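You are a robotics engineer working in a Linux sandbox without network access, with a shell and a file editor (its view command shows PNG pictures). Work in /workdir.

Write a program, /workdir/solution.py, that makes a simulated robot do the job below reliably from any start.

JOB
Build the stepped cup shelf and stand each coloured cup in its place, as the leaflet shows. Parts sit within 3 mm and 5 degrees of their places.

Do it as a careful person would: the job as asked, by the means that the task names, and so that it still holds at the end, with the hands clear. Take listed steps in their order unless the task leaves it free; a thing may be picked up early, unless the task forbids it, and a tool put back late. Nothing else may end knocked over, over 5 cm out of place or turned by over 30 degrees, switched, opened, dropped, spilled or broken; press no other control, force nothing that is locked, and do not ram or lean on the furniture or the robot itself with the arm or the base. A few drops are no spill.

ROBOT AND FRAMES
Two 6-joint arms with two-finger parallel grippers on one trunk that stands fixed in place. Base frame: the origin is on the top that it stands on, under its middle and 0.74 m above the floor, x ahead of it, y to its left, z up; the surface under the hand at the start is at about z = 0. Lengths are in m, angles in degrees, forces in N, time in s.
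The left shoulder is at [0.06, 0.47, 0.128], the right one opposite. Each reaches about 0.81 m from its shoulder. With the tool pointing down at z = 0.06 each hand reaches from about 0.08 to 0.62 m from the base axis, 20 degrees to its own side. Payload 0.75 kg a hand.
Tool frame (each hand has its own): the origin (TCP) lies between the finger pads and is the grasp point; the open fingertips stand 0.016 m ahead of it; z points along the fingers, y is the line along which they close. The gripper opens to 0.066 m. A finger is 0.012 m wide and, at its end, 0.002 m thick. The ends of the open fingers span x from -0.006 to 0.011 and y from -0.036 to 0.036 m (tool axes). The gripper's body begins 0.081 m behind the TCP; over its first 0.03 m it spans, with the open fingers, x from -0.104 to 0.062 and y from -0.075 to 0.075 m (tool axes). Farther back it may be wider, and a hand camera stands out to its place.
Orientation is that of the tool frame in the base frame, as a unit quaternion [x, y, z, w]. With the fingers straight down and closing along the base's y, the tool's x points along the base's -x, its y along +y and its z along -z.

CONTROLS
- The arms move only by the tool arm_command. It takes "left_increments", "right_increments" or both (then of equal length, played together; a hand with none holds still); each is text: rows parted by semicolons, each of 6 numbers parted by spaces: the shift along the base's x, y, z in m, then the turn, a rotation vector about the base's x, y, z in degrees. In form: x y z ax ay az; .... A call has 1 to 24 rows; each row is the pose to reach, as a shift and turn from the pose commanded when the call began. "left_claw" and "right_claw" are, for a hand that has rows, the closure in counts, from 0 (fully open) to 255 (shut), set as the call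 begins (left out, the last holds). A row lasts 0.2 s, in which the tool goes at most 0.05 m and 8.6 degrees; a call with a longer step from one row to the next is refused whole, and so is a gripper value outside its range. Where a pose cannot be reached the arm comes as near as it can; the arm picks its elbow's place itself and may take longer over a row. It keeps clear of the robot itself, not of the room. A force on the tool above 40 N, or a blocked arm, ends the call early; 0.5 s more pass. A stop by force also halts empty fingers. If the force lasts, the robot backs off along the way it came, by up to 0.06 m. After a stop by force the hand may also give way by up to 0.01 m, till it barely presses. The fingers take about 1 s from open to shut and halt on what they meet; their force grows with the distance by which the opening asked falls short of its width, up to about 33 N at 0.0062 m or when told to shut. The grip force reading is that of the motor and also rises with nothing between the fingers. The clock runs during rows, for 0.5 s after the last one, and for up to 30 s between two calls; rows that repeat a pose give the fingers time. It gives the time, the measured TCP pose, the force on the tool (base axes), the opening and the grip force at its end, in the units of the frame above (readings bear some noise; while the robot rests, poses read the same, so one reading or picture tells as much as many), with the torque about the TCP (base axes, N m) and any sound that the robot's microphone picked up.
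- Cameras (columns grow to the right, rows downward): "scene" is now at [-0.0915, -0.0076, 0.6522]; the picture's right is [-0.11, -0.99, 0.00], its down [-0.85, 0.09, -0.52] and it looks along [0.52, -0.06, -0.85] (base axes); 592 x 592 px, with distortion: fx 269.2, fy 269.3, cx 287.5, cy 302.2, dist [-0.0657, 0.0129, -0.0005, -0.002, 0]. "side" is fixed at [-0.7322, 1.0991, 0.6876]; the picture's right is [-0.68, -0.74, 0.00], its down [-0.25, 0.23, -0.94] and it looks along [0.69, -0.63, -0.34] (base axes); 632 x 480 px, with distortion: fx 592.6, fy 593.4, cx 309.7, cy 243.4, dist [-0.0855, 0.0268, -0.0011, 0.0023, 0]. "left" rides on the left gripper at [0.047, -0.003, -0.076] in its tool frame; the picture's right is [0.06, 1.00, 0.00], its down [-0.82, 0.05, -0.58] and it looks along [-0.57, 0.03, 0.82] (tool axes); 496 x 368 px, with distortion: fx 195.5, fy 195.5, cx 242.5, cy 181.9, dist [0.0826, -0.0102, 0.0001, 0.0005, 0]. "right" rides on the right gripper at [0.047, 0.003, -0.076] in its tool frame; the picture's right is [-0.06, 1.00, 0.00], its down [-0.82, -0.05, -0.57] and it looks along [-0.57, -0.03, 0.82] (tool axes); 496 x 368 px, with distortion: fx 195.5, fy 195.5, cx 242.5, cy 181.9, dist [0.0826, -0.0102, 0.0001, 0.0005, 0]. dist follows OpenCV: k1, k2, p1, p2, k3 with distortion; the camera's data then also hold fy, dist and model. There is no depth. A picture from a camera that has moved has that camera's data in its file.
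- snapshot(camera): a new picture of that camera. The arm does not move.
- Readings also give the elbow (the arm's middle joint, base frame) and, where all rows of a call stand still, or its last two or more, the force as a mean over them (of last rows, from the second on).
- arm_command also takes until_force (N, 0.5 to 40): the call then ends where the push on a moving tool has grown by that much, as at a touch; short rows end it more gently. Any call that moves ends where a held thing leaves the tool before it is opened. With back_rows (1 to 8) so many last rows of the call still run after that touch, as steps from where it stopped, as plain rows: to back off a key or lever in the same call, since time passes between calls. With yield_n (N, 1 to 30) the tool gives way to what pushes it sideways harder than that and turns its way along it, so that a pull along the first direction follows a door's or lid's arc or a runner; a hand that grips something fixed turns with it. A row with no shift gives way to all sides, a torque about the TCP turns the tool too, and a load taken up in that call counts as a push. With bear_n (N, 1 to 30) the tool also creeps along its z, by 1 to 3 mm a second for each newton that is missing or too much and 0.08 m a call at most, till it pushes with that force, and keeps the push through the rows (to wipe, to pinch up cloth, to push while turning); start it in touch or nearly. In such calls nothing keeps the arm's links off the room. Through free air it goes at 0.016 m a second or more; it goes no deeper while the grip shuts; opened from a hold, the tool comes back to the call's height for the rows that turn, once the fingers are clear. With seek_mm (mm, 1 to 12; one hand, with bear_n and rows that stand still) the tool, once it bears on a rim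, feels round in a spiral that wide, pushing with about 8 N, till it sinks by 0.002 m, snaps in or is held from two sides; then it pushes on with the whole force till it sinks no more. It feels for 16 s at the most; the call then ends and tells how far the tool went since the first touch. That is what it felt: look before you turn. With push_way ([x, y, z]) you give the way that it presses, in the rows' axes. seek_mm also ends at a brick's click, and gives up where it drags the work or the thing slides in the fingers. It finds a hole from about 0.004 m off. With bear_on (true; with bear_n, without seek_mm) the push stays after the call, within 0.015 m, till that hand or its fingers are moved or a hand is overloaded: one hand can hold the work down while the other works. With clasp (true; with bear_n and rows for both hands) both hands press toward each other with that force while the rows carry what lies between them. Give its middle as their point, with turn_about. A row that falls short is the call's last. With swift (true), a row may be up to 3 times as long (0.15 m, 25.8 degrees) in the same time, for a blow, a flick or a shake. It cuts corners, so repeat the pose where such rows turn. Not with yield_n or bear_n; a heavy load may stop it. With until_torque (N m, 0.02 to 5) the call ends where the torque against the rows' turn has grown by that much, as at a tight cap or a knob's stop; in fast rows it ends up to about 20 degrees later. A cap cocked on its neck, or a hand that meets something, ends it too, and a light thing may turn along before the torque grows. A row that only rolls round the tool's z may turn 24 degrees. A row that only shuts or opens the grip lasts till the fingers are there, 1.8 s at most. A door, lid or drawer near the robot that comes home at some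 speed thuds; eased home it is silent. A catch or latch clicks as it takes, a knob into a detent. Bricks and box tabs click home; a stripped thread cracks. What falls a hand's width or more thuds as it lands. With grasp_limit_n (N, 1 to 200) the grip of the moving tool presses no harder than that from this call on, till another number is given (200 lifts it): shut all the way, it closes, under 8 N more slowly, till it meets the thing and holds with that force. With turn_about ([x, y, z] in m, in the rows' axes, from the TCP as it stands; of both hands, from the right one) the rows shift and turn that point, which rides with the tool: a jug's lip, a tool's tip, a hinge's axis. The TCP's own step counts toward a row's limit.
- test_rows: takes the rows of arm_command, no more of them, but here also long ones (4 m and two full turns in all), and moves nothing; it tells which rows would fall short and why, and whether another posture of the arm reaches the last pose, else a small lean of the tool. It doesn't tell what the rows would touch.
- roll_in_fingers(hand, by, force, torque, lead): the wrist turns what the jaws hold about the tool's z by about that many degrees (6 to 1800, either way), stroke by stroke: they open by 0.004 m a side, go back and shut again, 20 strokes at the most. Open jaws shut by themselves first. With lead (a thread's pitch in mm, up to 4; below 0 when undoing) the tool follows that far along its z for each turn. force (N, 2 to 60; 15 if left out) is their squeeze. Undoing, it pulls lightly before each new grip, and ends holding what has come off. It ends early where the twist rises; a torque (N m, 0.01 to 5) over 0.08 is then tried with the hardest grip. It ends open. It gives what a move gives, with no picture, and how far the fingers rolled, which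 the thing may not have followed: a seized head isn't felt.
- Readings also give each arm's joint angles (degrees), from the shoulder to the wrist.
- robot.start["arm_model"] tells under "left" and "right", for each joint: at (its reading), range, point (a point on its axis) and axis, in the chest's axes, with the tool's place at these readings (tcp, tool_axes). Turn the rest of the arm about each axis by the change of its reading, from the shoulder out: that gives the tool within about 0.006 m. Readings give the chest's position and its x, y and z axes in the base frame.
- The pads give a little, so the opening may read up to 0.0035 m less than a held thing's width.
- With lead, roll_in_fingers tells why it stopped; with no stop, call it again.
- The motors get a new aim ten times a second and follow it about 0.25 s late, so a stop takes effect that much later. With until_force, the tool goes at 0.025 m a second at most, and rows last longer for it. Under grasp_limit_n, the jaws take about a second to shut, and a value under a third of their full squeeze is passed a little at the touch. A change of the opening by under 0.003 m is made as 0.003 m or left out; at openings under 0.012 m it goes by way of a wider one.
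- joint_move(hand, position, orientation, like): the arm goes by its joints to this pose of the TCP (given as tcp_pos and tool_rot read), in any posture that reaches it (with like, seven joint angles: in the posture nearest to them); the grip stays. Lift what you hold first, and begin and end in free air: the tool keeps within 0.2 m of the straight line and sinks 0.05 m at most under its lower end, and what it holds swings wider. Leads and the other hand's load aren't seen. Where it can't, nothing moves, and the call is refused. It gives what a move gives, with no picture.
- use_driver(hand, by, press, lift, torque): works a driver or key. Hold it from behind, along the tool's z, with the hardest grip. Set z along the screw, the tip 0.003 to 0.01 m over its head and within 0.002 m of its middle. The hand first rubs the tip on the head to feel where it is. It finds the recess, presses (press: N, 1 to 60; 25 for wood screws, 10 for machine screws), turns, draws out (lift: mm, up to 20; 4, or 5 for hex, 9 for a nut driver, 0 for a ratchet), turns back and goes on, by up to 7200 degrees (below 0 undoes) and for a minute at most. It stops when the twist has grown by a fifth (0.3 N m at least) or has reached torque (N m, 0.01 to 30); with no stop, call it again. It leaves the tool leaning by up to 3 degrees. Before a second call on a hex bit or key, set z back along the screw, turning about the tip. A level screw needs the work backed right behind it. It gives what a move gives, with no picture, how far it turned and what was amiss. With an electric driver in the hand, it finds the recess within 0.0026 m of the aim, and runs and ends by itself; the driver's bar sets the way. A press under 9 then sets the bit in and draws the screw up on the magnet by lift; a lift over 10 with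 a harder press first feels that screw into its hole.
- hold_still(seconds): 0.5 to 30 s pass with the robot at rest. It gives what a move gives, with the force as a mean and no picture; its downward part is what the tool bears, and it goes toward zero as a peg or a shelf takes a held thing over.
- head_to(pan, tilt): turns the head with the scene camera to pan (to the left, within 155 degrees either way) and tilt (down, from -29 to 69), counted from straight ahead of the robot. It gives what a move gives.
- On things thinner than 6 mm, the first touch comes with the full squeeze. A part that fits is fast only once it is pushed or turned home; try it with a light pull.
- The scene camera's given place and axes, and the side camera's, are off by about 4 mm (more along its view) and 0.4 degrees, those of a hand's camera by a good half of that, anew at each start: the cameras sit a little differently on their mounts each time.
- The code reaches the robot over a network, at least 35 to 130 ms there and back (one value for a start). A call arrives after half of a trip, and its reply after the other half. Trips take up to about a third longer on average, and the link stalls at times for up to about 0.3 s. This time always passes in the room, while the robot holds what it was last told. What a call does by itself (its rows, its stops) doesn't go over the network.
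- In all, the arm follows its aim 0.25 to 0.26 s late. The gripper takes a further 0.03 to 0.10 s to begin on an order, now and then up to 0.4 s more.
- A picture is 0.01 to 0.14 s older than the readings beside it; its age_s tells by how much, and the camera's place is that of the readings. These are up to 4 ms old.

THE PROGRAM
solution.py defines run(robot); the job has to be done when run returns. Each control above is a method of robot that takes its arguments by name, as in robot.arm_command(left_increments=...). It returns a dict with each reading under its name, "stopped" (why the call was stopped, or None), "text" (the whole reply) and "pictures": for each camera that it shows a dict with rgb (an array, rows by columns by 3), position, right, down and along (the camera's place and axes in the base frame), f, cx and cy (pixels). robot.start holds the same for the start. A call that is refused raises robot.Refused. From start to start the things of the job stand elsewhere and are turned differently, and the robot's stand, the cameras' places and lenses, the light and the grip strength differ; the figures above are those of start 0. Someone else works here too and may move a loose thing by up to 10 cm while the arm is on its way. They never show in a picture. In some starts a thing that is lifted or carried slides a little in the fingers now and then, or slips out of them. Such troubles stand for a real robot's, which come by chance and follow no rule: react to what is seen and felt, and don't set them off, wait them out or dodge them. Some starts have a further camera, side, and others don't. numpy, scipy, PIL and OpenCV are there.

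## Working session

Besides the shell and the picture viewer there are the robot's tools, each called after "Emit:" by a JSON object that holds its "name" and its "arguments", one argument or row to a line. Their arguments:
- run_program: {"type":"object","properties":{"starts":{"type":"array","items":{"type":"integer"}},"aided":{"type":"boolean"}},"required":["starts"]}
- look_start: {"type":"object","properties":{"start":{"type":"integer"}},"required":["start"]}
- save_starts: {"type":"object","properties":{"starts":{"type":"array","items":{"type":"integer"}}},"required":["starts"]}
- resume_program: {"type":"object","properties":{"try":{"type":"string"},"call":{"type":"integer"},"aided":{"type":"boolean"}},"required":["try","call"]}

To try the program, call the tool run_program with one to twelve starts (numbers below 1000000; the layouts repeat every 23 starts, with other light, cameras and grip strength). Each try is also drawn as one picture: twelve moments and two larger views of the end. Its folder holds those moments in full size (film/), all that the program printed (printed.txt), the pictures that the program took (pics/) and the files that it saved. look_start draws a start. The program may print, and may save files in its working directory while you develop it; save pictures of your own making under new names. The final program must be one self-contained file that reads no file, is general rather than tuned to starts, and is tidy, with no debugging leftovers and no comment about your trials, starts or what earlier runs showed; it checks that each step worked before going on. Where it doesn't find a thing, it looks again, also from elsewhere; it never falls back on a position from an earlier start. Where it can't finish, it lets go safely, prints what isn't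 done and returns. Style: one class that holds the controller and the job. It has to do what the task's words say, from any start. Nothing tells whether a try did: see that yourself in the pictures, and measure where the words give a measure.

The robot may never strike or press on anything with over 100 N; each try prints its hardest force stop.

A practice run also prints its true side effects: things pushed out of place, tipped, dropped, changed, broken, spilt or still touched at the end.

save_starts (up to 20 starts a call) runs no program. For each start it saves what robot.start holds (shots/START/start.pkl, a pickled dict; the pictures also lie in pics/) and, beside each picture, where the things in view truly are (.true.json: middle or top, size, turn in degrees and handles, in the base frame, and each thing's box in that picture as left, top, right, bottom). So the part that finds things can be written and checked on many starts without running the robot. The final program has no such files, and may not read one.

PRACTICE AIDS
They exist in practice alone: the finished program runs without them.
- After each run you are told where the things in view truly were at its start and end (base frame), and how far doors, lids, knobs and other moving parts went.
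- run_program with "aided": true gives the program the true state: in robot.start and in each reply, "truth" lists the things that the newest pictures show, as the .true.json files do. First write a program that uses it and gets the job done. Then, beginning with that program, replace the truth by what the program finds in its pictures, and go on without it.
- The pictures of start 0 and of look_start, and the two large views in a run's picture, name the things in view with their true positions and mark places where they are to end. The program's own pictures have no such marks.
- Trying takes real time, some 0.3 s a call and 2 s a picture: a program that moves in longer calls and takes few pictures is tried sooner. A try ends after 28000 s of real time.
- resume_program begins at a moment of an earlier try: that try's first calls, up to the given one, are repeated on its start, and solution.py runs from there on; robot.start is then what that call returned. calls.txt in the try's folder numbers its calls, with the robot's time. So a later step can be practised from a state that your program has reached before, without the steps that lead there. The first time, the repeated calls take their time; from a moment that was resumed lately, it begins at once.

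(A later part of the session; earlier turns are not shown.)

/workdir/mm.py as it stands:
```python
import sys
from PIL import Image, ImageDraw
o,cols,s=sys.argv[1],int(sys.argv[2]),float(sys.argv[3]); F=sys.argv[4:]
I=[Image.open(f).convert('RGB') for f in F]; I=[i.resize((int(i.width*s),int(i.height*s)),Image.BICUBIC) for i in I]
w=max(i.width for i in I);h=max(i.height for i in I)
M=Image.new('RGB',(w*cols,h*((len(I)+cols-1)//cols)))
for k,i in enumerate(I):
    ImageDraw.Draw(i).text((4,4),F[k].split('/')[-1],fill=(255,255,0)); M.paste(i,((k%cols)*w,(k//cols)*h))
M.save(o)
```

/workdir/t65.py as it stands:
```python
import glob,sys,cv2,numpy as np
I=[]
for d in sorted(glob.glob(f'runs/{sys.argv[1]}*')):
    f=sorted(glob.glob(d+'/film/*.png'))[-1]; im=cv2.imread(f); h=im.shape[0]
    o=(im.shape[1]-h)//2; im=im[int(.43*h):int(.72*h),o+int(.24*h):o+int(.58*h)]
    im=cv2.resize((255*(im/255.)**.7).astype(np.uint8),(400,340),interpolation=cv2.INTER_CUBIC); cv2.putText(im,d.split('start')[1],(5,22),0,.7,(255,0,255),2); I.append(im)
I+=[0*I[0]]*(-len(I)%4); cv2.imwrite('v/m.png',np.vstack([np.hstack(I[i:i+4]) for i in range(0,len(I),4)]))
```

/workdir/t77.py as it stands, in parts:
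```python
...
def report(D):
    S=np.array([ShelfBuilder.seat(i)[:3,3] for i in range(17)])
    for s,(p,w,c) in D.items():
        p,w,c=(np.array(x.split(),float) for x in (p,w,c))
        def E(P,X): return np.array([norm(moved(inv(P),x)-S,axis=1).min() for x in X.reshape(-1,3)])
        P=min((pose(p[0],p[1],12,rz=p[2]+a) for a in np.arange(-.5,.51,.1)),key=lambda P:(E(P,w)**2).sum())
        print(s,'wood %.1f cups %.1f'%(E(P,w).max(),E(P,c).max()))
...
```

Emit:
{"name": "run_program", "arguments": {
  "starts": [266,267,268,269,270,271,272,273,274,275,276,277]
}}

```text
start 266: the program ran to its end; ended at 1172 s after 623 calls; force stops 0; side effects: none; picture: runs/052_start266/film.png
truly, at the start (base frame, m): shelf plinth middle [0.236, -0.097, 0.012], turned -2.0 degrees; shelf upright middle [0.336, 0.411, 0.044], turned -111.0 degrees; shelf upright middle [0.318, 0.364, 0.044], turned -111.0 degrees; shelf upright middle [0.3, 0.317, 0.044], turned -111.0 degrees; glazed cup middle [0.512, 0.298, 0.015], turned -130.0 degrees; glazed cup middle [0.038, 0.086, 0.015], turned 178.0 degrees; long shelf board middle [0.338, -0.31, 0.018], turned 1.0 degrees; shelf upright middle [0.282, 0.271, 0.044], turned -111.0 degrees; shelf upright middle [0.418, 0.379, 0.044], turned -111.0 degrees; shelf upright middle [0.4, 0.332, 0.044], turned -111.0 degrees; glazed cup middle [0.301, 0.141, 0.015], turned 8.0 degrees; glazed cup middle [0.193, 0.039, 0.015], turned 174.0 degrees; medium shelf board middle [0.452, -0.488, 0.006], turned -102.0 degrees; shelf upright middle [0.382, 0.286, 0.044], turned -111.0 degrees; shelf upright middle [0.364, 0.239, 0.044], turned -111.0 degrees; glazed cup middle [0.043, 0.252, 0.015], turned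 179.0 degrees
truly, at the end (base frame, m): shelf plinth middle [0.197, 0.03, 0.012], turned -88.0 degrees; shelf upright middle [0.194, 0.117, 0.188], turned 92.0 degrees; shelf upright middle [0.198, 0.009, 0.12], turned -88.0 degrees; shelf upright middle [0.201, -0.102, 0.052], turned -88.0 degrees; glazed cup middle [0.194, 0.111, 0.039], turned -97.0 degrees; glazed cup middle [0.198, -0.021, 0.039], turned -166.0 degrees; long shelf board middle [0.197, 0.029, 0.086], turned -88.0 degrees; shelf upright middle [0.193, 0.162, 0.052], turned 92.0 degrees; shelf upright middle [0.197, 0.037, 0.188], turned -89.0 degrees; shelf upright middle [0.2, -0.081, 0.12], turned 92.0 degrees; glazed cup middle [0.196, 0.074, 0.107], turned -36.0 degrees; glazed cup middle [0.199, -0.035, 0.107], turned -123.0 degrees; medium shelf board middle [0.197, 0.029, 0.154], turned -88.0 degrees; shelf upright middle [0.194, 0.139, 0.12], turned 92.0 degrees; shelf upright middle [0.196, 0.06, 0.052], turned 92.0 degrees; glazed cup middle [0.199, -0.036, 0.175], turned -59.0 degrees
The shelf is built, with the cups in their places.

start 267: the program ran to its end; ended at 1115 s after 563 calls; force stops 0; side effects: none; picture: runs/052_start267/film.png
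truly, at the start (base frame, m): shelf plinth middle [0.344, 0.023, 0.012], turned -91.0 degrees; shelf upright middle [0.36, 0.374, 0.044], turned -90.0 degrees; shelf upright middle [0.36, 0.324, 0.044], turned -90.0 degrees; shelf upright middle [0.36, 0.274, 0.044], turned -90.0 degrees; glazed cup middle [0.094, 0.293, 0.015], turned -80.0 degrees; glazed cup middle [0.256, 0.221, 0.015], turned -6.0 degrees; long shelf board middle [0.306, -0.223, 0.018], turned -11.0 degrees; shelf upright middle [0.36, 0.224, 0.044], turned -90.0 degrees; shelf upright middle [0.448, 0.373, 0.044], turned -90.0 degrees; shelf upright middle [0.448, 0.323, 0.044], turned -90.0 degrees; glazed cup middle [0.242, 0.464, 0.015], turned 1.0 degrees; glazed cup middle [0.455, 0.074, 0.015], turned -15.0 degrees; medium shelf board middle [0.381, -0.482, 0.006], turned -83.0 degrees; shelf upright middle [0.448, 0.273, 0.044], turned -90.0 degrees; shelf upright middle [0.448, 0.223, 0.044], turned -90.0 degrees; glazed cup middle [0.073, 0.207, 0.015], turned 99.0 degrees
truly, at the end (base frame, m): shelf plinth middle [0.208, 0.031, 0.012], turned -88.0 degrees; shelf upright middle [0.212, -0.08, 0.12], turned -88.0 degrees; shelf upright middle [0.204, 0.14, 0.12], turned -88.0 degrees; shelf upright middle [0.207, 0.061, 0.052], turned -88.0 degrees; glazed cup middle [0.205, 0.111, 0.039], turned -78.0 degrees; glazed cup middle [0.209, -0.02, 0.039], turned -34.0 degrees; long shelf board middle [0.208, 0.03, 0.086], turned -88.0 degrees; shelf upright middle [0.203, 0.162, 0.052], turned -88.0 degrees; shelf upright middle [0.208, 0.038, 0.188], turned 92.0 degrees; shelf upright middle [0.205, 0.118, 0.188], turned 92.0 degrees; glazed cup middle [0.207, 0.075, 0.107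], turned -72.0 degrees; glazed cup middle [0.21, -0.034, 0.107], turned -42.0 degrees; medium shelf board middle [0.208, 0.03, 0.154], turned -88.0 degrees; shelf upright middle [0.209, 0.01, 0.12], turned -88.0 degrees; shelf upright middle [0.213, -0.101, 0.052], turned -88.0 degrees; glazed cup middle [0.212, -0.034, 0.175], turned 26.0 degrees
The shelf is built, with the cups in their places.

start 268: the program ran to its end; ended at 1427 s after 739 calls; force stops 0; side effects: none; picture: runs/052_start268/film.png
truly, at the start (base frame, m): shelf plinth middle [0.302, 0.041, 0.012], turned 94.0 degrees; shelf upright middle [0.363, 0.438, 0.044], turned -82.0 degrees; shelf upright middle [0.37, 0.389, 0.044], turned -82.0 degrees; shelf upright middle [0.377, 0.339, 0.044], turned -82.0 degrees; glazed cup middle [0.187, 0.292, 0.015], turned -126.0 degrees; glazed cup middle [0.102, 0.303, 0.015], turned 111.0 degrees; long shelf board middle [0.447, -0.272, 0.015], turned -178.0 degrees; shelf upright middle [0.384, 0.29, 0.044], turned -82.0 degrees; shelf upright middle [0.45, 0.45, 0.044], turned -82.0 degrees; shelf upright middle [0.457, 0.401, 0.044], turned -82.0 degrees; glazed cup middle [0.186, -0.041, 0.015], turned -11.0 degrees; glazed cup middle [0.162, 0.031, 0.015], turned -17.0 degrees; medium shelf board middle [0.349, -0.349, 0.018], turned -3.0 degrees; shelf upright middle [0.464, 0.351, 0.044], turned -82.0 degrees; shelf upright middle [0.471, 0.302, 0.044], turned -82.0 degrees; glazed cup middle [0.118, 0.123, 0.015], turned 69.0 degrees
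truly, at the end (base frame, m): shelf plinth middle [0.204, 0.051, 0.012], turned 90.0 degrees; shelf upright middle [0.205, 0.161, 0.12], turned -90.0 degrees; shelf upright middle [0.205, -0.059, 0.12], turned -90.0 degrees; shelf upright middle [0.205, 0.021, 0.052], turned -90.0 degrees; glazed cup middle [0.206, -0.03, 0.039], turned -141.0 degrees; glazed cup middle [0.204, 0.103, 0.039], turned 109.0 degrees; long shelf board middle [0.205, 0.051, 0.086], turned 90.0 degrees; shelf upright middle [0.205, -0.081, 0.052], turned -90.0 degrees; shelf upright middle [0.204, 0.043, 0.188], turned 90.0 degrees; shelf upright middle [0.204, -0.037, 0.188], turned 90.0 degrees; glazed cup middle [0.205, 0.006, 0.107], turned -4.0 degrees; glazed cup middle [0.205, 0.116, 0.107], turned -44.0 degrees; medium shelf board middle [0.204, 0.051, 0.154], turned 90.0 degrees; shelf upright middle [0.205, 0.071, 0.12], turned 90.0 degrees; shelf upright middle [0.204, 0.183, 0.052], turned -90.0 degrees; glazed cup middle [0.204, 0.116, 0.175], turned 117.0 degrees
The shelf is built, with the cups in their places.

start 269: the program ran to its end; ended at 1087 s after 667 calls; force stops 0; side effects: none; picture: runs/052_start269/film.png
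truly, at the start (base frame, m): shelf plinth middle [0.22, 0.026, 0.012], turned 103.0 degrees; shelf upright middle [0.419, 0.355, 0.044], turned -84.0 degrees; shelf upright middle [0.425, 0.306, 0.044], turned -84.0 degrees; shelf upright middle [0.43, 0.256, 0.044], turned -84.0 degrees; glazed cup middle [0.45, -0.026, 0.015], turned 44.0 degrees; glazed cup middle [0.305, 0.273, 0.015], turned 155.0 degrees; long shelf board middle [0.257, -0.309, 0.018], turned -5.0 degrees; shelf upright middle [0.436, 0.206, 0.044], turned -84.0 degrees; shelf upright middle [0.507, 0.365, 0.044], turned -84.0 degrees; shelf upright middle [0.512, 0.316, 0.044], turned -84.0 degrees; glazed cup middle [0.204, 0.388, 0.015], turned -66.0 degrees; glazed cup middle [0.35, 0.101, 0.015], turned -13.0 degrees; medium shelf board middle [0.395, -0.544, 0.006], turned 155.0 degrees; shelf upright middle [0.518, 0.266, 0.044], turned -84.0 degrees; shelf upright middle [0.523, 0.216, 0.044], turned -84.0 degrees; glazed cup middle [0.199, 0.271, 0.015], turned -80.0 degrees
truly, at the end (base frame, m): shelf plinth middle [0.2, 0.044, 0.012], turned 90.0 degrees; shelf upright middle [0.199, 0.064, 0.12], turned 90.0 degrees; shelf upright middle [0.2, 0.176, 0.052], turned -90.0 degrees; shelf upright middle [0.199, 0.014, 0.052], turned -90.0 degrees; glazed cup middle [0.199, -0.038, 0.039], turned 74.0 degrees; glazed cup middle [0.2, 0.095, 0.039], turned 125.0 degrees; long shelf board middle [0.199, 0.044, 0.086], turned 90.0 degrees; shelf upright middle [0.199, -0.088, 0.052], turned -90.0 degrees; shelf upright middle [0.199, 0.036, 0.188], turned -90.0 degrees; shelf upright middle [0.199, -0.044, 0.188], turned -90.0 degrees; glazed cup middle [0.199, 0.0, 0.107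], turned -111.0 degrees; glazed cup middle [0.2, 0.109, 0.107], turned -13.0 degrees; medium shelf board middle [0.199, 0.044, 0.154], turned 90.0 degrees; shelf upright middle [0.2, 0.154, 0.12], turned -90.0 degrees; shelf upright middle [0.199, -0.066, 0.12], turned -90.0 degrees; glazed cup middle [0.199, 0.108, 0.175], turned -94.0 degrees
The shelf is built, with the cups in their places.

start 270: the program ran to its end; ended at 1210 s after 627 calls; force stops 0; side effects: none; picture: runs/052_start270/film.png
truly, at the start (base frame, m): shelf plinth middle [0.292, 0.042, 0.012], turned -86.0 degrees; shelf upright middle [0.411, 0.436, 0.044], turned -94.0 degrees; shelf upright middle [0.408, 0.386, 0.044], turned -94.0 degrees; shelf upright middle [0.405, 0.336, 0.044], turned -94.0 degrees; glazed cup middle [0.158, 0.131, 0.015], turned -165.0 degrees; glazed cup middle [0.371, 0.529, 0.015], turned -140.0 degrees; long shelf board middle [0.366, -0.266, 0.018], turned 12.0 degrees; shelf upright middle [0.402, 0.286, 0.044], turned -94.0 degrees; shelf upright middle [0.499, 0.43, 0.044], turned -94.0 degrees; shelf upright middle [0.496, 0.381, 0.044], turned -94.0 degrees; glazed cup middle [0.197, 0.359, 0.015], turned -169.0 degrees; glazed cup middle [0.304, 0.334, 0.015], turned 31.0 degrees; medium shelf board middle [0.349, -0.412, 0.016], turned -139.0 degrees; shelf upright middle [0.493, 0.331, 0.044], turned -94.0 degrees; shelf upright middle [0.489, 0.281, 0.044], turned -94.0 degrees; glazed cup middle [0.222, 0.283, 0.015], turned 31.0 degrees
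truly, at the end (base frame, m): shelf plinth middle [0.201, 0.027, 0.012], turned -90.0 degrees; shelf upright middle [0.202, 0.115, 0.188], turned -90.0 degrees; shelf upright middle [0.202, 0.137, 0.12], turned -90.0 degrees; shelf upright middle [0.202, 0.057, 0.052], turned -90.0 degrees; glazed cup middle [0.201, 0.108, 0.039], turned -166.0 degrees; glazed cup middle [0.202, 0.075, 0.243], turned 144.0 degrees; long shelf board middle [0.202, 0.027, 0.086], turned -90.0 degrees; shelf upright middle [0.201, 0.159, 0.052], turned -90.0 degrees; shelf upright middle [0.202, 0.035, 0.188], turned 90.0 degrees; shelf upright middle [0.202, -0.084, 0.12], turned 90.0 degrees; glazed cup middle [0.202, 0.071, 0.107], turned 179.0 degrees; glazed cup middle [0.202, -0.038, 0.107], turned -12.0 degrees; medium shelf board middle [0.202, 0.026, 0.154], turned -90.0 degrees; shelf upright middle [0.202, 0.007, 0.12], turned -90.0 degrees; shelf upright middle [0.202, -0.105, 0.052], turned -90.0 degrees; glazed cup middle [0.202, -0.038, 0.175], turned -87.0 degrees
The shelf is built, with the cups in their places.

start 271: the program ran to its end; ended at 1113 s after 527 calls; force stops 0; side effects: none; picture: runs/052_start271/film.png
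truly, at the start (base frame, m): shelf plinth middle [0.245, -0.153, 0.012], turned 3.0 degrees; shelf upright middle [0.401, 0.324, 0.044], turned -89.0 degrees; shelf upright middle [0.402, 0.274, 0.044], turned -89.0 degrees; shelf upright middle [0.403, 0.224, 0.044], turned -89.0 degrees; glazed cup middle [0.27, 0.442, 0.015], turned 124.0 degrees; glazed cup middle [0.188, 0.09, 0.015], turned 133.0 degrees; long shelf board middle [0.365, -0.408, 0.018], turned 2.0 degrees; shelf upright middle [0.403, 0.174, 0.044], turned -89.0 degrees; shelf upright middle [0.489, 0.326, 0.044], turned -89.0 degrees; shelf upright middle [0.49, 0.276, 0.044], turned -89.0 degrees; glazed cup middle [0.281, 0.069, 0.015], turned -30.0 degrees; glazed cup middle [0.345, -0.036, 0.015], turned -116.0 degrees; medium shelf board middle [0.315, -0.518, 0.017], turned -5.0 degrees; shelf upright middle [0.491, 0.226, 0.044], turned -89.0 degrees; shelf upright middle [0.491, 0.176, 0.044], turned -89.0 degrees; glazed cup middle [0.446, 0.448, 0.015], turned -45.0 degrees
truly, at the end (base frame, m): shelf plinth middle [0.145, 0.028, 0.012], turned -85.0 degrees; shelf upright middle [0.147, 0.007, 0.12], turned -85.0 degrees; shelf upright middle [0.157, -0.104, 0.052], turned -85.0 degrees; shelf upright middle [0.142, 0.057, 0.052], turned -85.0 degrees; glazed cup middle [0.138, 0.108, 0.039], turned 40.0 degrees; glazed cup middle [0.15, -0.024, 0.039], turned 139.0 degrees; long shelf board middle [0.145, 0.027, 0.086], turned -85.0 degrees; shelf upright middle [0.134, 0.159, 0.052], turned -85.0 degrees; shelf upright middle [0.144, 0.035, 0.188], turned -85.0 degrees; shelf upright middle [0.137, 0.115, 0.188], turned -85.0 degrees; glazed cup middle [0.141, 0.072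, 0.107], turned -8.0 degrees; glazed cup middle [0.151, -0.037, 0.107], turned -141.0 degrees; medium shelf board middle [0.145, 0.027, 0.154], turned -85.0 degrees; shelf upright middle [0.155, -0.082, 0.12], turned -85.0 degrees; shelf upright middle [0.135, 0.137, 0.12], turned -85.0 degrees; glazed cup middle [0.15, -0.037, 0.175], turned -55.0 degrees
The shelf is built, with the cups in their places.

start 272: the program ran to its end; ended at 1217 s after 730 calls; force stops 0; side effects: none; picture: runs/052_start272/film.png
truly, at the start (base frame, m): shelf plinth middle [0.33, -0.02, 0.012], turned 180.0 degrees; shelf upright middle [0.366, 0.435, 0.044], turned -91.0 degrees; shelf upright middle [0.365, 0.385, 0.044], turned -91.0 degrees; shelf upright middle [0.364, 0.335, 0.044], turned -91.0 degrees; glazed cup middle [0.624, 0.342, 0.015], turned -134.0 degrees; glazed cup middle [0.329, 0.544, 0.015], turned 66.0 degrees; long shelf board middle [0.251, -0.25, 0.018], turned 5.0 degrees; shelf upright middle [0.363, 0.285, 0.044], turned -91.0 degrees; shelf upright middle [0.454, 0.433, 0.044], turned -91.0 degrees; shelf upright middle [0.453, 0.383, 0.044], turned -91.0 degrees; glazed cup middle [0.421, 0.106, 0.015], turned 48.0 degrees; glazed cup middle [0.253, 0.093, 0.015], turned -39.0 degrees; medium shelf board middle [0.51, -0.409, 0.006], turned 180.0 degrees; shelf upright middle [0.452, 0.333, 0.044], turned -91.0 degrees; shelf upright middle [0.451, 0.283, 0.044], turned -91.0 degrees; glazed cup middle [0.216, 0.353, 0.015], turned 180.0 degrees
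truly, at the end (base frame, m): shelf plinth middle [0.203, 0.054, 0.012], turned 90.0 degrees; shelf upright middle [0.203, -0.035, 0.188], turned 90.0 degrees; shelf upright middle [0.203, -0.057, 0.12], turned -90.0 degrees; shelf upright middle [0.203, 0.024, 0.052], turned 90.0 degrees; glazed cup middle [0.203, -0.027, 0.039], turned 166.0 degrees; glazed cup middle [0.203, 0.005, 0.243], turned 22.0 degrees; long shelf board middle [0.203, 0.053, 0.086], turned 90.0 degrees; shelf upright middle [0.203, -0.078, 0.052], turned -90.0 degrees; shelf upright middle [0.203, 0.045, 0.188], turned 90.0 degrees; shelf upright middle [0.203, 0.163, 0.12], turned 90.0 degrees; glazed cup middle [0.203, 0.009, 0.107], turned 3.0 degrees; glazed cup middle [0.203, 0.118, 0.107], turned -132.0 degrees; medium shelf board middle [0.203, 0.053, 0.154], turned 90.0 degrees; shelf upright middle [0.203, 0.073, 0.12], turned 90.0 degrees; shelf upright middle [0.203, 0.186, 0.052], turned 90.0 degrees; glazed cup middle [0.202, 0.118, 0.175], turned 146.0 degrees
The shelf is built, with the cups in their places.

start 273: the program ran to its end; ended at 1168 s after 605 calls; force stops 0; side effects: none; picture: runs/052_start273/film.png
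truly, at the start (base frame, m): shelf plinth middle [0.352, -0.029, 0.012], turned -90.0 degrees; shelf upright middle [0.396, 0.325, 0.044], turned -90.0 degrees; shelf upright middle [0.396, 0.275, 0.044], turned -90.0 degrees; shelf upright middle [0.396, 0.225, 0.044], turned -90.0 degrees; glazed cup middle [0.254, 0.026, 0.015], turned 89.0 degrees; glazed cup middle [0.293, 0.413, 0.015], turned 130.0 degrees; long shelf board middle [0.19, -0.179, 0.006], turned 85.0 degrees; shelf upright middle [0.396, 0.175, 0.044], turned -90.0 degrees; shelf upright middle [0.484, 0.325, 0.044], turned -90.0 degrees; shelf upright middle [0.484, 0.275, 0.044], turned -90.0 degrees; glazed cup middle [0.188, 0.02, 0.015], turned 1.0 degrees; glazed cup middle [0.444, 0.066, 0.015], turned -81.0 degrees; medium shelf board middle [0.482, -0.492, 0.006], turned -135.0 degrees; shelf upright middle [0.484, 0.225, 0.044], turned -90.0 degrees; shelf upright middle [0.484, 0.175, 0.044], turned -90.0 degrees; glazed cup middle [0.133, 0.308, 0.015], turned -7.0 degrees
truly, at the end (base frame, m): shelf plinth middle [0.201, 0.033, 0.012], turned -91.0 degrees; shelf upright middle [0.201, -0.077, 0.12], turned 89.0 degrees; shelf upright middle [0.201, -0.099, 0.052], turned 89.0 degrees; shelf upright middle [0.202, 0.063, 0.052], turned 89.0 degrees; glazed cup middle [0.202, 0.114, 0.039], turned 148.0 degrees; glazed cup middle [0.203, 0.081, 0.243], turned 68.0 degrees; long shelf board middle [0.202, 0.033, 0.086], turned -91.0 degrees; shelf upright middle [0.203, 0.165, 0.052], turned -90.0 degrees; shelf upright middle [0.202, 0.041, 0.188], turned -90.0 degrees; shelf upright middle [0.203, 0.121, 0.188], turned -91.0 degrees; glazed cup middle [0.202, 0.078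, 0.107], turned -3.0 degrees; glazed cup middle [0.202, -0.032, 0.107], turned -98.0 degrees; medium shelf board middle [0.202, 0.033, 0.154], turned -91.0 degrees; shelf upright middle [0.202, 0.013, 0.12], turned -91.0 degrees; shelf upright middle [0.203, 0.143, 0.12], turned -91.0 degrees; glazed cup middle [0.201, -0.032, 0.175], turned -128.0 degrees
The shelf is built, with the cups in their places.

start 274: the program ran to its end; ended at 1245 s after 643 calls; force stops 0; side effects: none; picture: runs/052_start274/film.png
truly, at the start (base frame, m): shelf plinth middle [0.348, 0.069, 0.012], turned -90.0 degrees; shelf upright middle [0.42, 0.445, 0.044], turned -92.0 degrees; shelf upright middle [0.419, 0.395, 0.044], turned -92.0 degrees; shelf upright middle [0.417, 0.345, 0.044], turned -92.0 degrees; glazed cup middle [0.282, 0.386, 0.015], turned 133.0 degrees; glazed cup middle [0.204, 0.31, 0.015], turned -62.0 degrees; long shelf board middle [0.408, -0.254, 0.018], turned -4.0 degrees; shelf upright middle [0.416, 0.295, 0.044], turned -92.0 degrees; shelf upright middle [0.508, 0.442, 0.044], turned -92.0 degrees; shelf upright middle [0.506, 0.392, 0.044], turned -92.0 degrees; glazed cup middle [0.211, 0.553, 0.015], turned 115.0 degrees; glazed cup middle [0.458, -0.058, 0.015], turned 100.0 degrees; medium shelf board middle [0.52, -0.441, 0.006], turned -11.0 degrees; shelf upright middle [0.505, 0.342, 0.044], turned -92.0 degrees; shelf upright middle [0.504, 0.292, 0.044], turned -92.0 degrees; glazed cup middle [0.273, 0.296, 0.015], turned 92.0 degrees
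truly, at the end (base frame, m): shelf plinth middle [0.199, 0.029, 0.012], turned -88.0 degrees; shelf upright middle [0.202, -0.082, 0.12], turned 92.0 degrees; shelf upright middle [0.195, 0.138, 0.12], turned 92.0 degrees; shelf upright middle [0.198, 0.059, 0.052], turned 92.0 degrees; glazed cup middle [0.197, 0.109, 0.039], turned 91.0 degrees; glazed cup middle [0.197, 0.075, 0.243], turned -91.0 degrees; long shelf board middle [0.199, 0.028, 0.086], turned -88.0 degrees; shelf upright middle [0.195, 0.161, 0.052], turned 92.0 degrees; shelf upright middle [0.199, 0.036, 0.188], turned -88.0 degrees; shelf upright middle [0.196, 0.116, 0.188], turned -88.0 degrees; glazed cup middle [0.198, 0.072, 0.107], turned 14.0 degrees; glazed cup middle [0.201, -0.036, 0.107], turned 133.0 degrees; medium shelf board middle [0.199, 0.028, 0.154], turned -88.0 degrees; shelf upright middle [0.199, 0.008, 0.12], turned -88.0 degrees; shelf upright middle [0.204, -0.103, 0.052], turned -88.0 degrees; glazed cup middle [0.202, -0.036, 0.175], turned 124.0 degrees
The shelf is built, with the cups in their places.

start 275: the program ran to its end; ended at 1237 s after 589 calls; force stops 0; side effects: none; picture: runs/052_start275/film.png
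truly, at the start (base frame, m): shelf plinth middle [0.351, -0.121, 0.012], turned -91.0 degrees; shelf upright middle [0.396, 0.225, 0.044], turned -90.0 degrees; shelf upright middle [0.396, 0.175, 0.044], turned -90.0 degrees; shelf upright middle [0.396, 0.125, 0.044], turned -90.0 degrees; glazed cup middle [0.197, 0.326, 0.015], turned 48.0 degrees; glazed cup middle [0.41, 0.335, 0.015], turned -46.0 degrees; long shelf board middle [0.223, -0.24, 0.006], turned 97.0 degrees; shelf upright middle [0.396, 0.075, 0.044], turned -90.0 degrees; shelf upright middle [0.484, 0.225, 0.044], turned -90.0 degrees; shelf upright middle [0.484, 0.175, 0.044], turned -90.0 degrees; glazed cup middle [0.168, -0.045, 0.015], turned 25.0 degrees; glazed cup middle [0.224, 0.073, 0.015], turned 17.0 degrees; medium shelf board middle [0.459, -0.586, 0.006], turned 89.0 degrees; shelf upright middle [0.484, 0.125, 0.044], turned -90.0 degrees; shelf upright middle [0.484, 0.075, 0.044], turned -90.0 degrees; glazed cup middle [0.275, 0.17, 0.015], turned -101.0 degrees
truly, at the end (base frame, m): shelf plinth middle [0.191, 0.027, 0.012], turned -84.0 degrees; shelf upright middle [0.181, 0.136, 0.12], turned 96.0 degrees; shelf upright middle [0.204, -0.105, 0.052], turned 96.0 degrees; shelf upright middle [0.188, 0.056, 0.052], turned 96.0 degrees; glazed cup middle [0.183, 0.108, 0.039], turned 24.0 degrees; glazed cup middle [0.186, 0.075, 0.243], turned -100.0 degrees; long shelf board middle [0.191, 0.026, 0.086], turned -84.0 degrees; shelf upright middle [0.178, 0.158, 0.052], turned 96.0 degrees; shelf upright middle [0.191, 0.034, 0.188], turned -84.0 degrees; shelf upright middle [0.183, 0.114, 0.188], turned -84.0 degrees; glazed cup middle [0.187, 0.071,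 0.107], turned -46.0 degrees; glazed cup middle [0.197, -0.038, 0.107], turned 68.0 degrees; medium shelf board middle [0.192, 0.026, 0.154], turned -84.0 degrees; shelf upright middle [0.202, -0.083, 0.12], turned -84.0 degrees; shelf upright middle [0.193, 0.006, 0.12], turned -84.0 degrees; glazed cup middle [0.198, -0.038, 0.175], turned -19.0 degrees
The shelf is built, with the cups in their places.

start 276: the program ran to its end; ended at 1119 s after 546 calls; force stops 0; side effects: none; picture: runs/052_start276/film.png
truly, at the start (base frame, m): shelf plinth middle [0.257, -0.046, 0.012], turned 2.0 degrees; shelf upright middle [0.423, 0.333, 0.044], turned -93.0 degrees; shelf upright middle [0.42, 0.283, 0.044], turned -93.0 degrees; shelf upright middle [0.417, 0.234, 0.044], turned -93.0 degrees; glazed cup middle [0.085, 0.06, 0.015], turned -143.0 degrees; glazed cup middle [0.319, 0.189, 0.015], turned -2.0 degrees; long shelf board middle [0.399, -0.362, 0.018], turned -4.0 degrees; shelf upright middle [0.414, 0.184, 0.044], turned -93.0 degrees; shelf upright middle [0.511, 0.328, 0.044], turned -93.0 degrees; shelf upright middle [0.508, 0.278, 0.044], turned -93.0 degrees; glazed cup middle [0.333, 0.375, 0.015], turned -89.0 degrees; glazed cup middle [0.291, 0.102, 0.015], turned -134.0 degrees; medium shelf board middle [0.409, -0.549, 0.013], turned 109.0 degrees; shelf upright middle [0.505, 0.228, 0.044], turned -93.0 degrees; shelf upright middle [0.502, 0.178, 0.044], turned -93.0 degrees; glazed cup middle [0.13, 0.292, 0.015], turned -81.0 degrees
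truly, at the end (base frame, m): shelf plinth middle [0.202, 0.027, 0.012], turned -91.0 degrees; shelf upright middle [0.2, -0.084, 0.12], turned 89.0 degrees; shelf upright middle [0.204, 0.136, 0.12], turned -91.0 degrees; shelf upright middle [0.202, 0.057, 0.052], turned 89.0 degrees; glazed cup middle [0.203, 0.108, 0.039], turned -114.0 degrees; glazed cup middle [0.202, 0.076, 0.243], turned -19.0 degrees; long shelf board middle [0.202, 0.027, 0.086], turned -91.0 degrees; shelf upright middle [0.205, 0.159, 0.052], turned -91.0 degrees; shelf upright middle [0.202, 0.035, 0.188], turned -91.0 degrees; shelf upright middle [0.203, 0.115, 0.188], turned -91.0 degrees; glazed cup middle [0.202, 0.072, 0.107], turned -135.0 degrees; glazed cup middle [0.201, -0.037, 0.107], turned -149.0 degrees; medium shelf board middle [0.202, 0.027, 0.154], turned -91.0 degrees; shelf upright middle [0.202, 0.007, 0.12], turned -91.0 degrees; shelf upright middle [0.199, -0.105, 0.052], turned -91.0 degrees; glazed cup middle [0.201, -0.038, 0.175], turned 7.0 degrees
The shelf is built, with the cups in their places.

start 277: the program ran to its end; ended at 1497 s after 794 calls; force stops 0; side effects: none; picture: runs/052_start277/film.png
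truly, at the start (base frame, m): shelf plinth middle [0.32, -0.027, 0.012], turned -92.0 degrees; shelf upright middle [0.395, 0.34, 0.044], turned -87.0 degrees; shelf upright middle [0.397, 0.29, 0.044], turned -87.0 degrees; shelf upright middle [0.4, 0.24, 0.044], turned -87.0 degrees; glazed cup middle [0.604, 0.291, 0.015], turned 127.0 degrees; glazed cup middle [0.171, 0.091, 0.015], turned -159.0 degrees; long shelf board middle [0.158, -0.131, 0.006], turned -95.0 degrees; shelf upright middle [0.403, 0.19, 0.044], turned -87.0 degrees; shelf upright middle [0.482, 0.345, 0.044], turned -87.0 degrees; shelf upright middle [0.485, 0.295, 0.044], turned -87.0 degrees; glazed cup middle [0.268, 0.414, 0.015], turned 25.0 degrees; glazed cup middle [0.451, 0.027, 0.015], turned 59.0 degrees; medium shelf board middle [0.219, -0.43, 0.006], turned -93.0 degrees; shelf upright middle [0.488, 0.245, 0.044], turned -87.0 degrees; shelf upright middle [0.491, 0.195, 0.044], turned -87.0 degrees; glazed cup middle [0.22, 0.233, 0.015], turned 131.0 degrees
truly, at the end (base frame, m): shelf plinth middle [0.204, 0.03, 0.012], turned -91.0 degrees; shelf upright middle [0.202, -0.081, 0.12], turned -91.0 degrees; shelf upright middle [0.201, -0.103, 0.052], turned -91.0 degrees; shelf upright middle [0.205, 0.059, 0.052], turned -91.0 degrees; glazed cup middle [0.205, 0.11, 0.039], turned 48.0 degrees; glazed cup middle [0.204, -0.021, 0.039], turned -103.0 degrees; long shelf board middle [0.204, 0.029, 0.086], turned -91.0 degrees; shelf upright middle [0.207, 0.161, 0.052], turned -91.0 degrees; shelf upright middle [0.205, 0.037, 0.188], turned -92.0 degrees; shelf upright middle [0.207, 0.117, 0.188], turned -92.0 degrees; glazed cup middle [0.206, 0.073,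 0.107], turned -82.0 degrees; glazed cup middle [0.203, -0.036, 0.107], turned 30.0 degrees; medium shelf board middle [0.205, 0.029, 0.154], turned -91.0 degrees; shelf upright middle [0.204, 0.009, 0.12], turned -91.0 degrees; shelf upright middle [0.207, 0.139, 0.12], turned -91.0 degrees; glazed cup middle [0.203, -0.035, 0.175], turned 175.0 degrees
The shelf is built, with the cups in their places.
```

```bash
cd /workdir && cat > t95.py <<'E'
from t77 import *
D={266:("197 30 -88","194 117 188 198 9 120 201 -102 52 197 29 86 193 162 52 197 37 188 200 -81 120 197 29 154 194 139 120 196 60 52","194 111 39 198 -21 39 196 74 107 199 -35 107 199 -36 175"),
267:("208 31 -88","212 -80 120 204 140 120 207 61 52 208 30 86 203 162 52 208 38 188 205 118 188 208 30 154 209 10 120 213 -101 52","205 111 39 209 -20 39 207 75 107 210 -34 107 212 -34 175"),
268:("204 51 90","205 161 120 205 -59 120 205 21 52 205 51 86 205 -81 52 204 43 188 204 -37 188 204 51 154 205 71 120 204 183 52","206 -30 39 204 103 39 205 6 107 205 116 107 204 116 175"),
269:("200 44 90","199 64 120 200 176 52 199 14 52 199 44 86 199 -88 52 199 36 188 199 -44 188 199 44 154 200 154 120 199 -66 120","199 -38 39 200 95 39 199 0 107 200 109 107 199 108 175"),
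270:("201 27 -90","202 115 188 202 137 120 202 57 52 202 27 86 201 159 52 202 35 188 202 -84 120 202 26 154 202 7 120 202 -105 52","201 108 39 202 75 243 202 71 107 202 -38 107 202 -38 175"),
271:("145 28 -85","147 7 120 157 -104 52 142 57 52 145 27 86 134 159 52 144 35 188 137 115 188 145 27 154 155 -82 120 135 137 120","138 108 39 150 -24 39 141 72 107 151 -37 107 150 -37 175"),
272:("203 54 90","203 -35 188 203 -57 120 203 24 52 203 53 86 203 -78 52 203 45 188 203 163 120 203 53 154 203 73 120 203 186 52","203 -27 39 203 5 243 203 9 107 203 118 107 202 118 175"),
273:("201 33 -91","201 -77 120 201 -99 52 202 63 52 202 33 86 203 165 52 202 41 188 203 121 188 202 33 154 202 13 120 203 143 120","202 114 39 203 81 243 202 78 107 202 -32 107 201 -32 175"),
274:("199 29 -88","202 -82 120 195 138 120 198 59 52 199 28 86 195 161 52 199 36 188 196 116 188 199 28 154 199 8 120 204 -103 52","197 109 39 197 75 243 198 72 107 201 -36 107 202 -36 175"),
275:("191 27 -84","181 136 120 204 -105 52 188 56 52 191 26 86 178 158 52 191 34 188 183 114 188 192 26 154 202 -83 120 193 6 120","183 108 39 186 75 243 187 71 107 197 -38 107 198 -38 175"),
276:("202 27 -91","200 -84 120 204 136 120 202 57 52 202 27 86 205 159 52 202 35 188 203 115 188 202 27 154 202 7 120 199 -105 52","203 108 39 202 76 243 202 72 107 201 -37 107 201 -38 175"),
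277:("204 30 -91","202 -81 120 201 -103 52 205 59 52 204 29 86 207 161 52 205 37 188 207 117 188 205 29 154 204 9 120 207 139 120","205 110 39 204 -21 39 206 73 107 203 -36 107 203 -35 175")}
report(D)
E
python3 t95.py | tr '\n' ';'; python3 t65.py 052; python3 mm.py v/m.png 1 0.7 v/m.png; grep -c joint_move runs/052*/calls.txt | grep -v :0
```

```text
266 wood 1.1 cups 1.1;267 wood 1.1 cups 1.6;268 wood 1.2 cups 1.9;269 wood 1.1 cups 1.7;270 wood 1.4 cups 1.4;271 wood 1.1 cups 1.3;272 wood 1.0 cups 1.4;273 wood 1.4 cups 1.7;274 wood 1.2 cups 2.1;275 wood 1.4 cups 0.9;276 wood 1.0 cups 1.4;277 wood 1.4 cups 2.2;runs/052_start277/calls.txt:2
```

View /workdir/v/m.png

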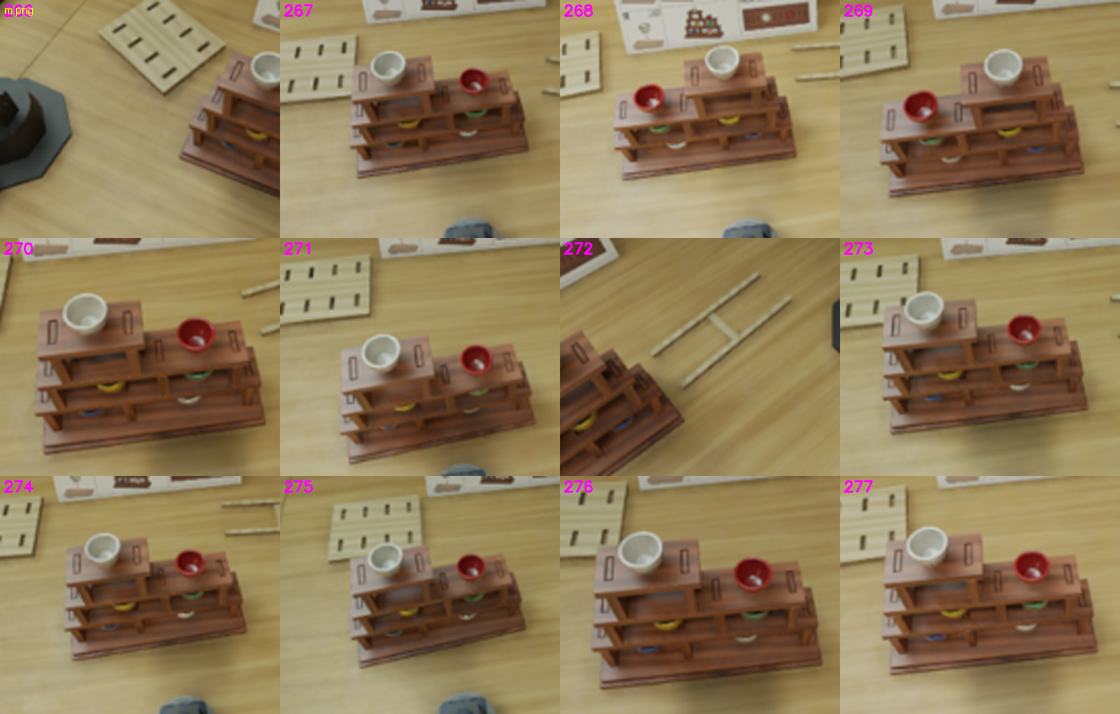

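```bash
cd /workdir && r=052_start277; for n in $(grep -n joint_move runs/$r/calls.txt | cut -d: -f1); do sed -n "$((n-18)),$((n+5))p" runs/$r/calls.txt | awk '{printf "%s:%s:%s ", $1,$2,substr($4,1,4)}'; echo; echo; done
```

```text
423:692.5:arm_ 424:696.2:arm_ 425:696.3:snap 426:702.5:arm_ 427:705.1:arm_ 428:705.2:snap 429:711.7:arm_ 430:713.1:arm_ 431:714.6:arm_ 432:716.0:arm_ 433:716.1:snap 434:724.7:arm_ 435:726.2:arm_ 436:728.2:arm_ 437:729.9:arm_ 438:732.1:arm_ 439:737.7:arm_ 440:741.2:arm_ 441:742.0:join 442:747.5:arm_ 443:751.8:arm_ 444:751.9:snap 445:757.7:arm_ 446:761.1:arm_ 

440:741.2:arm_ 441:742.0:join 442:747.5:arm_ 443:751.8:arm_ 444:751.9:snap 445:757.7:arm_ 446:761.1:arm_ 447:761.2:snap 448:768.9:arm_ 449:770.3:arm_ 450:770.4:snap 451:779.8:arm_ 452:781.4:arm_ 453:783.2:arm_ 454:784.8:arm_ 455:787.1:arm_ 456:792.7:arm_ 457:796.3:arm_ 458:797.2:join 459:802.7:arm_ 460:808.1:arm_ 461:809.6:arm_ 462:809.7:snap 463:816.0:arm_ 
```

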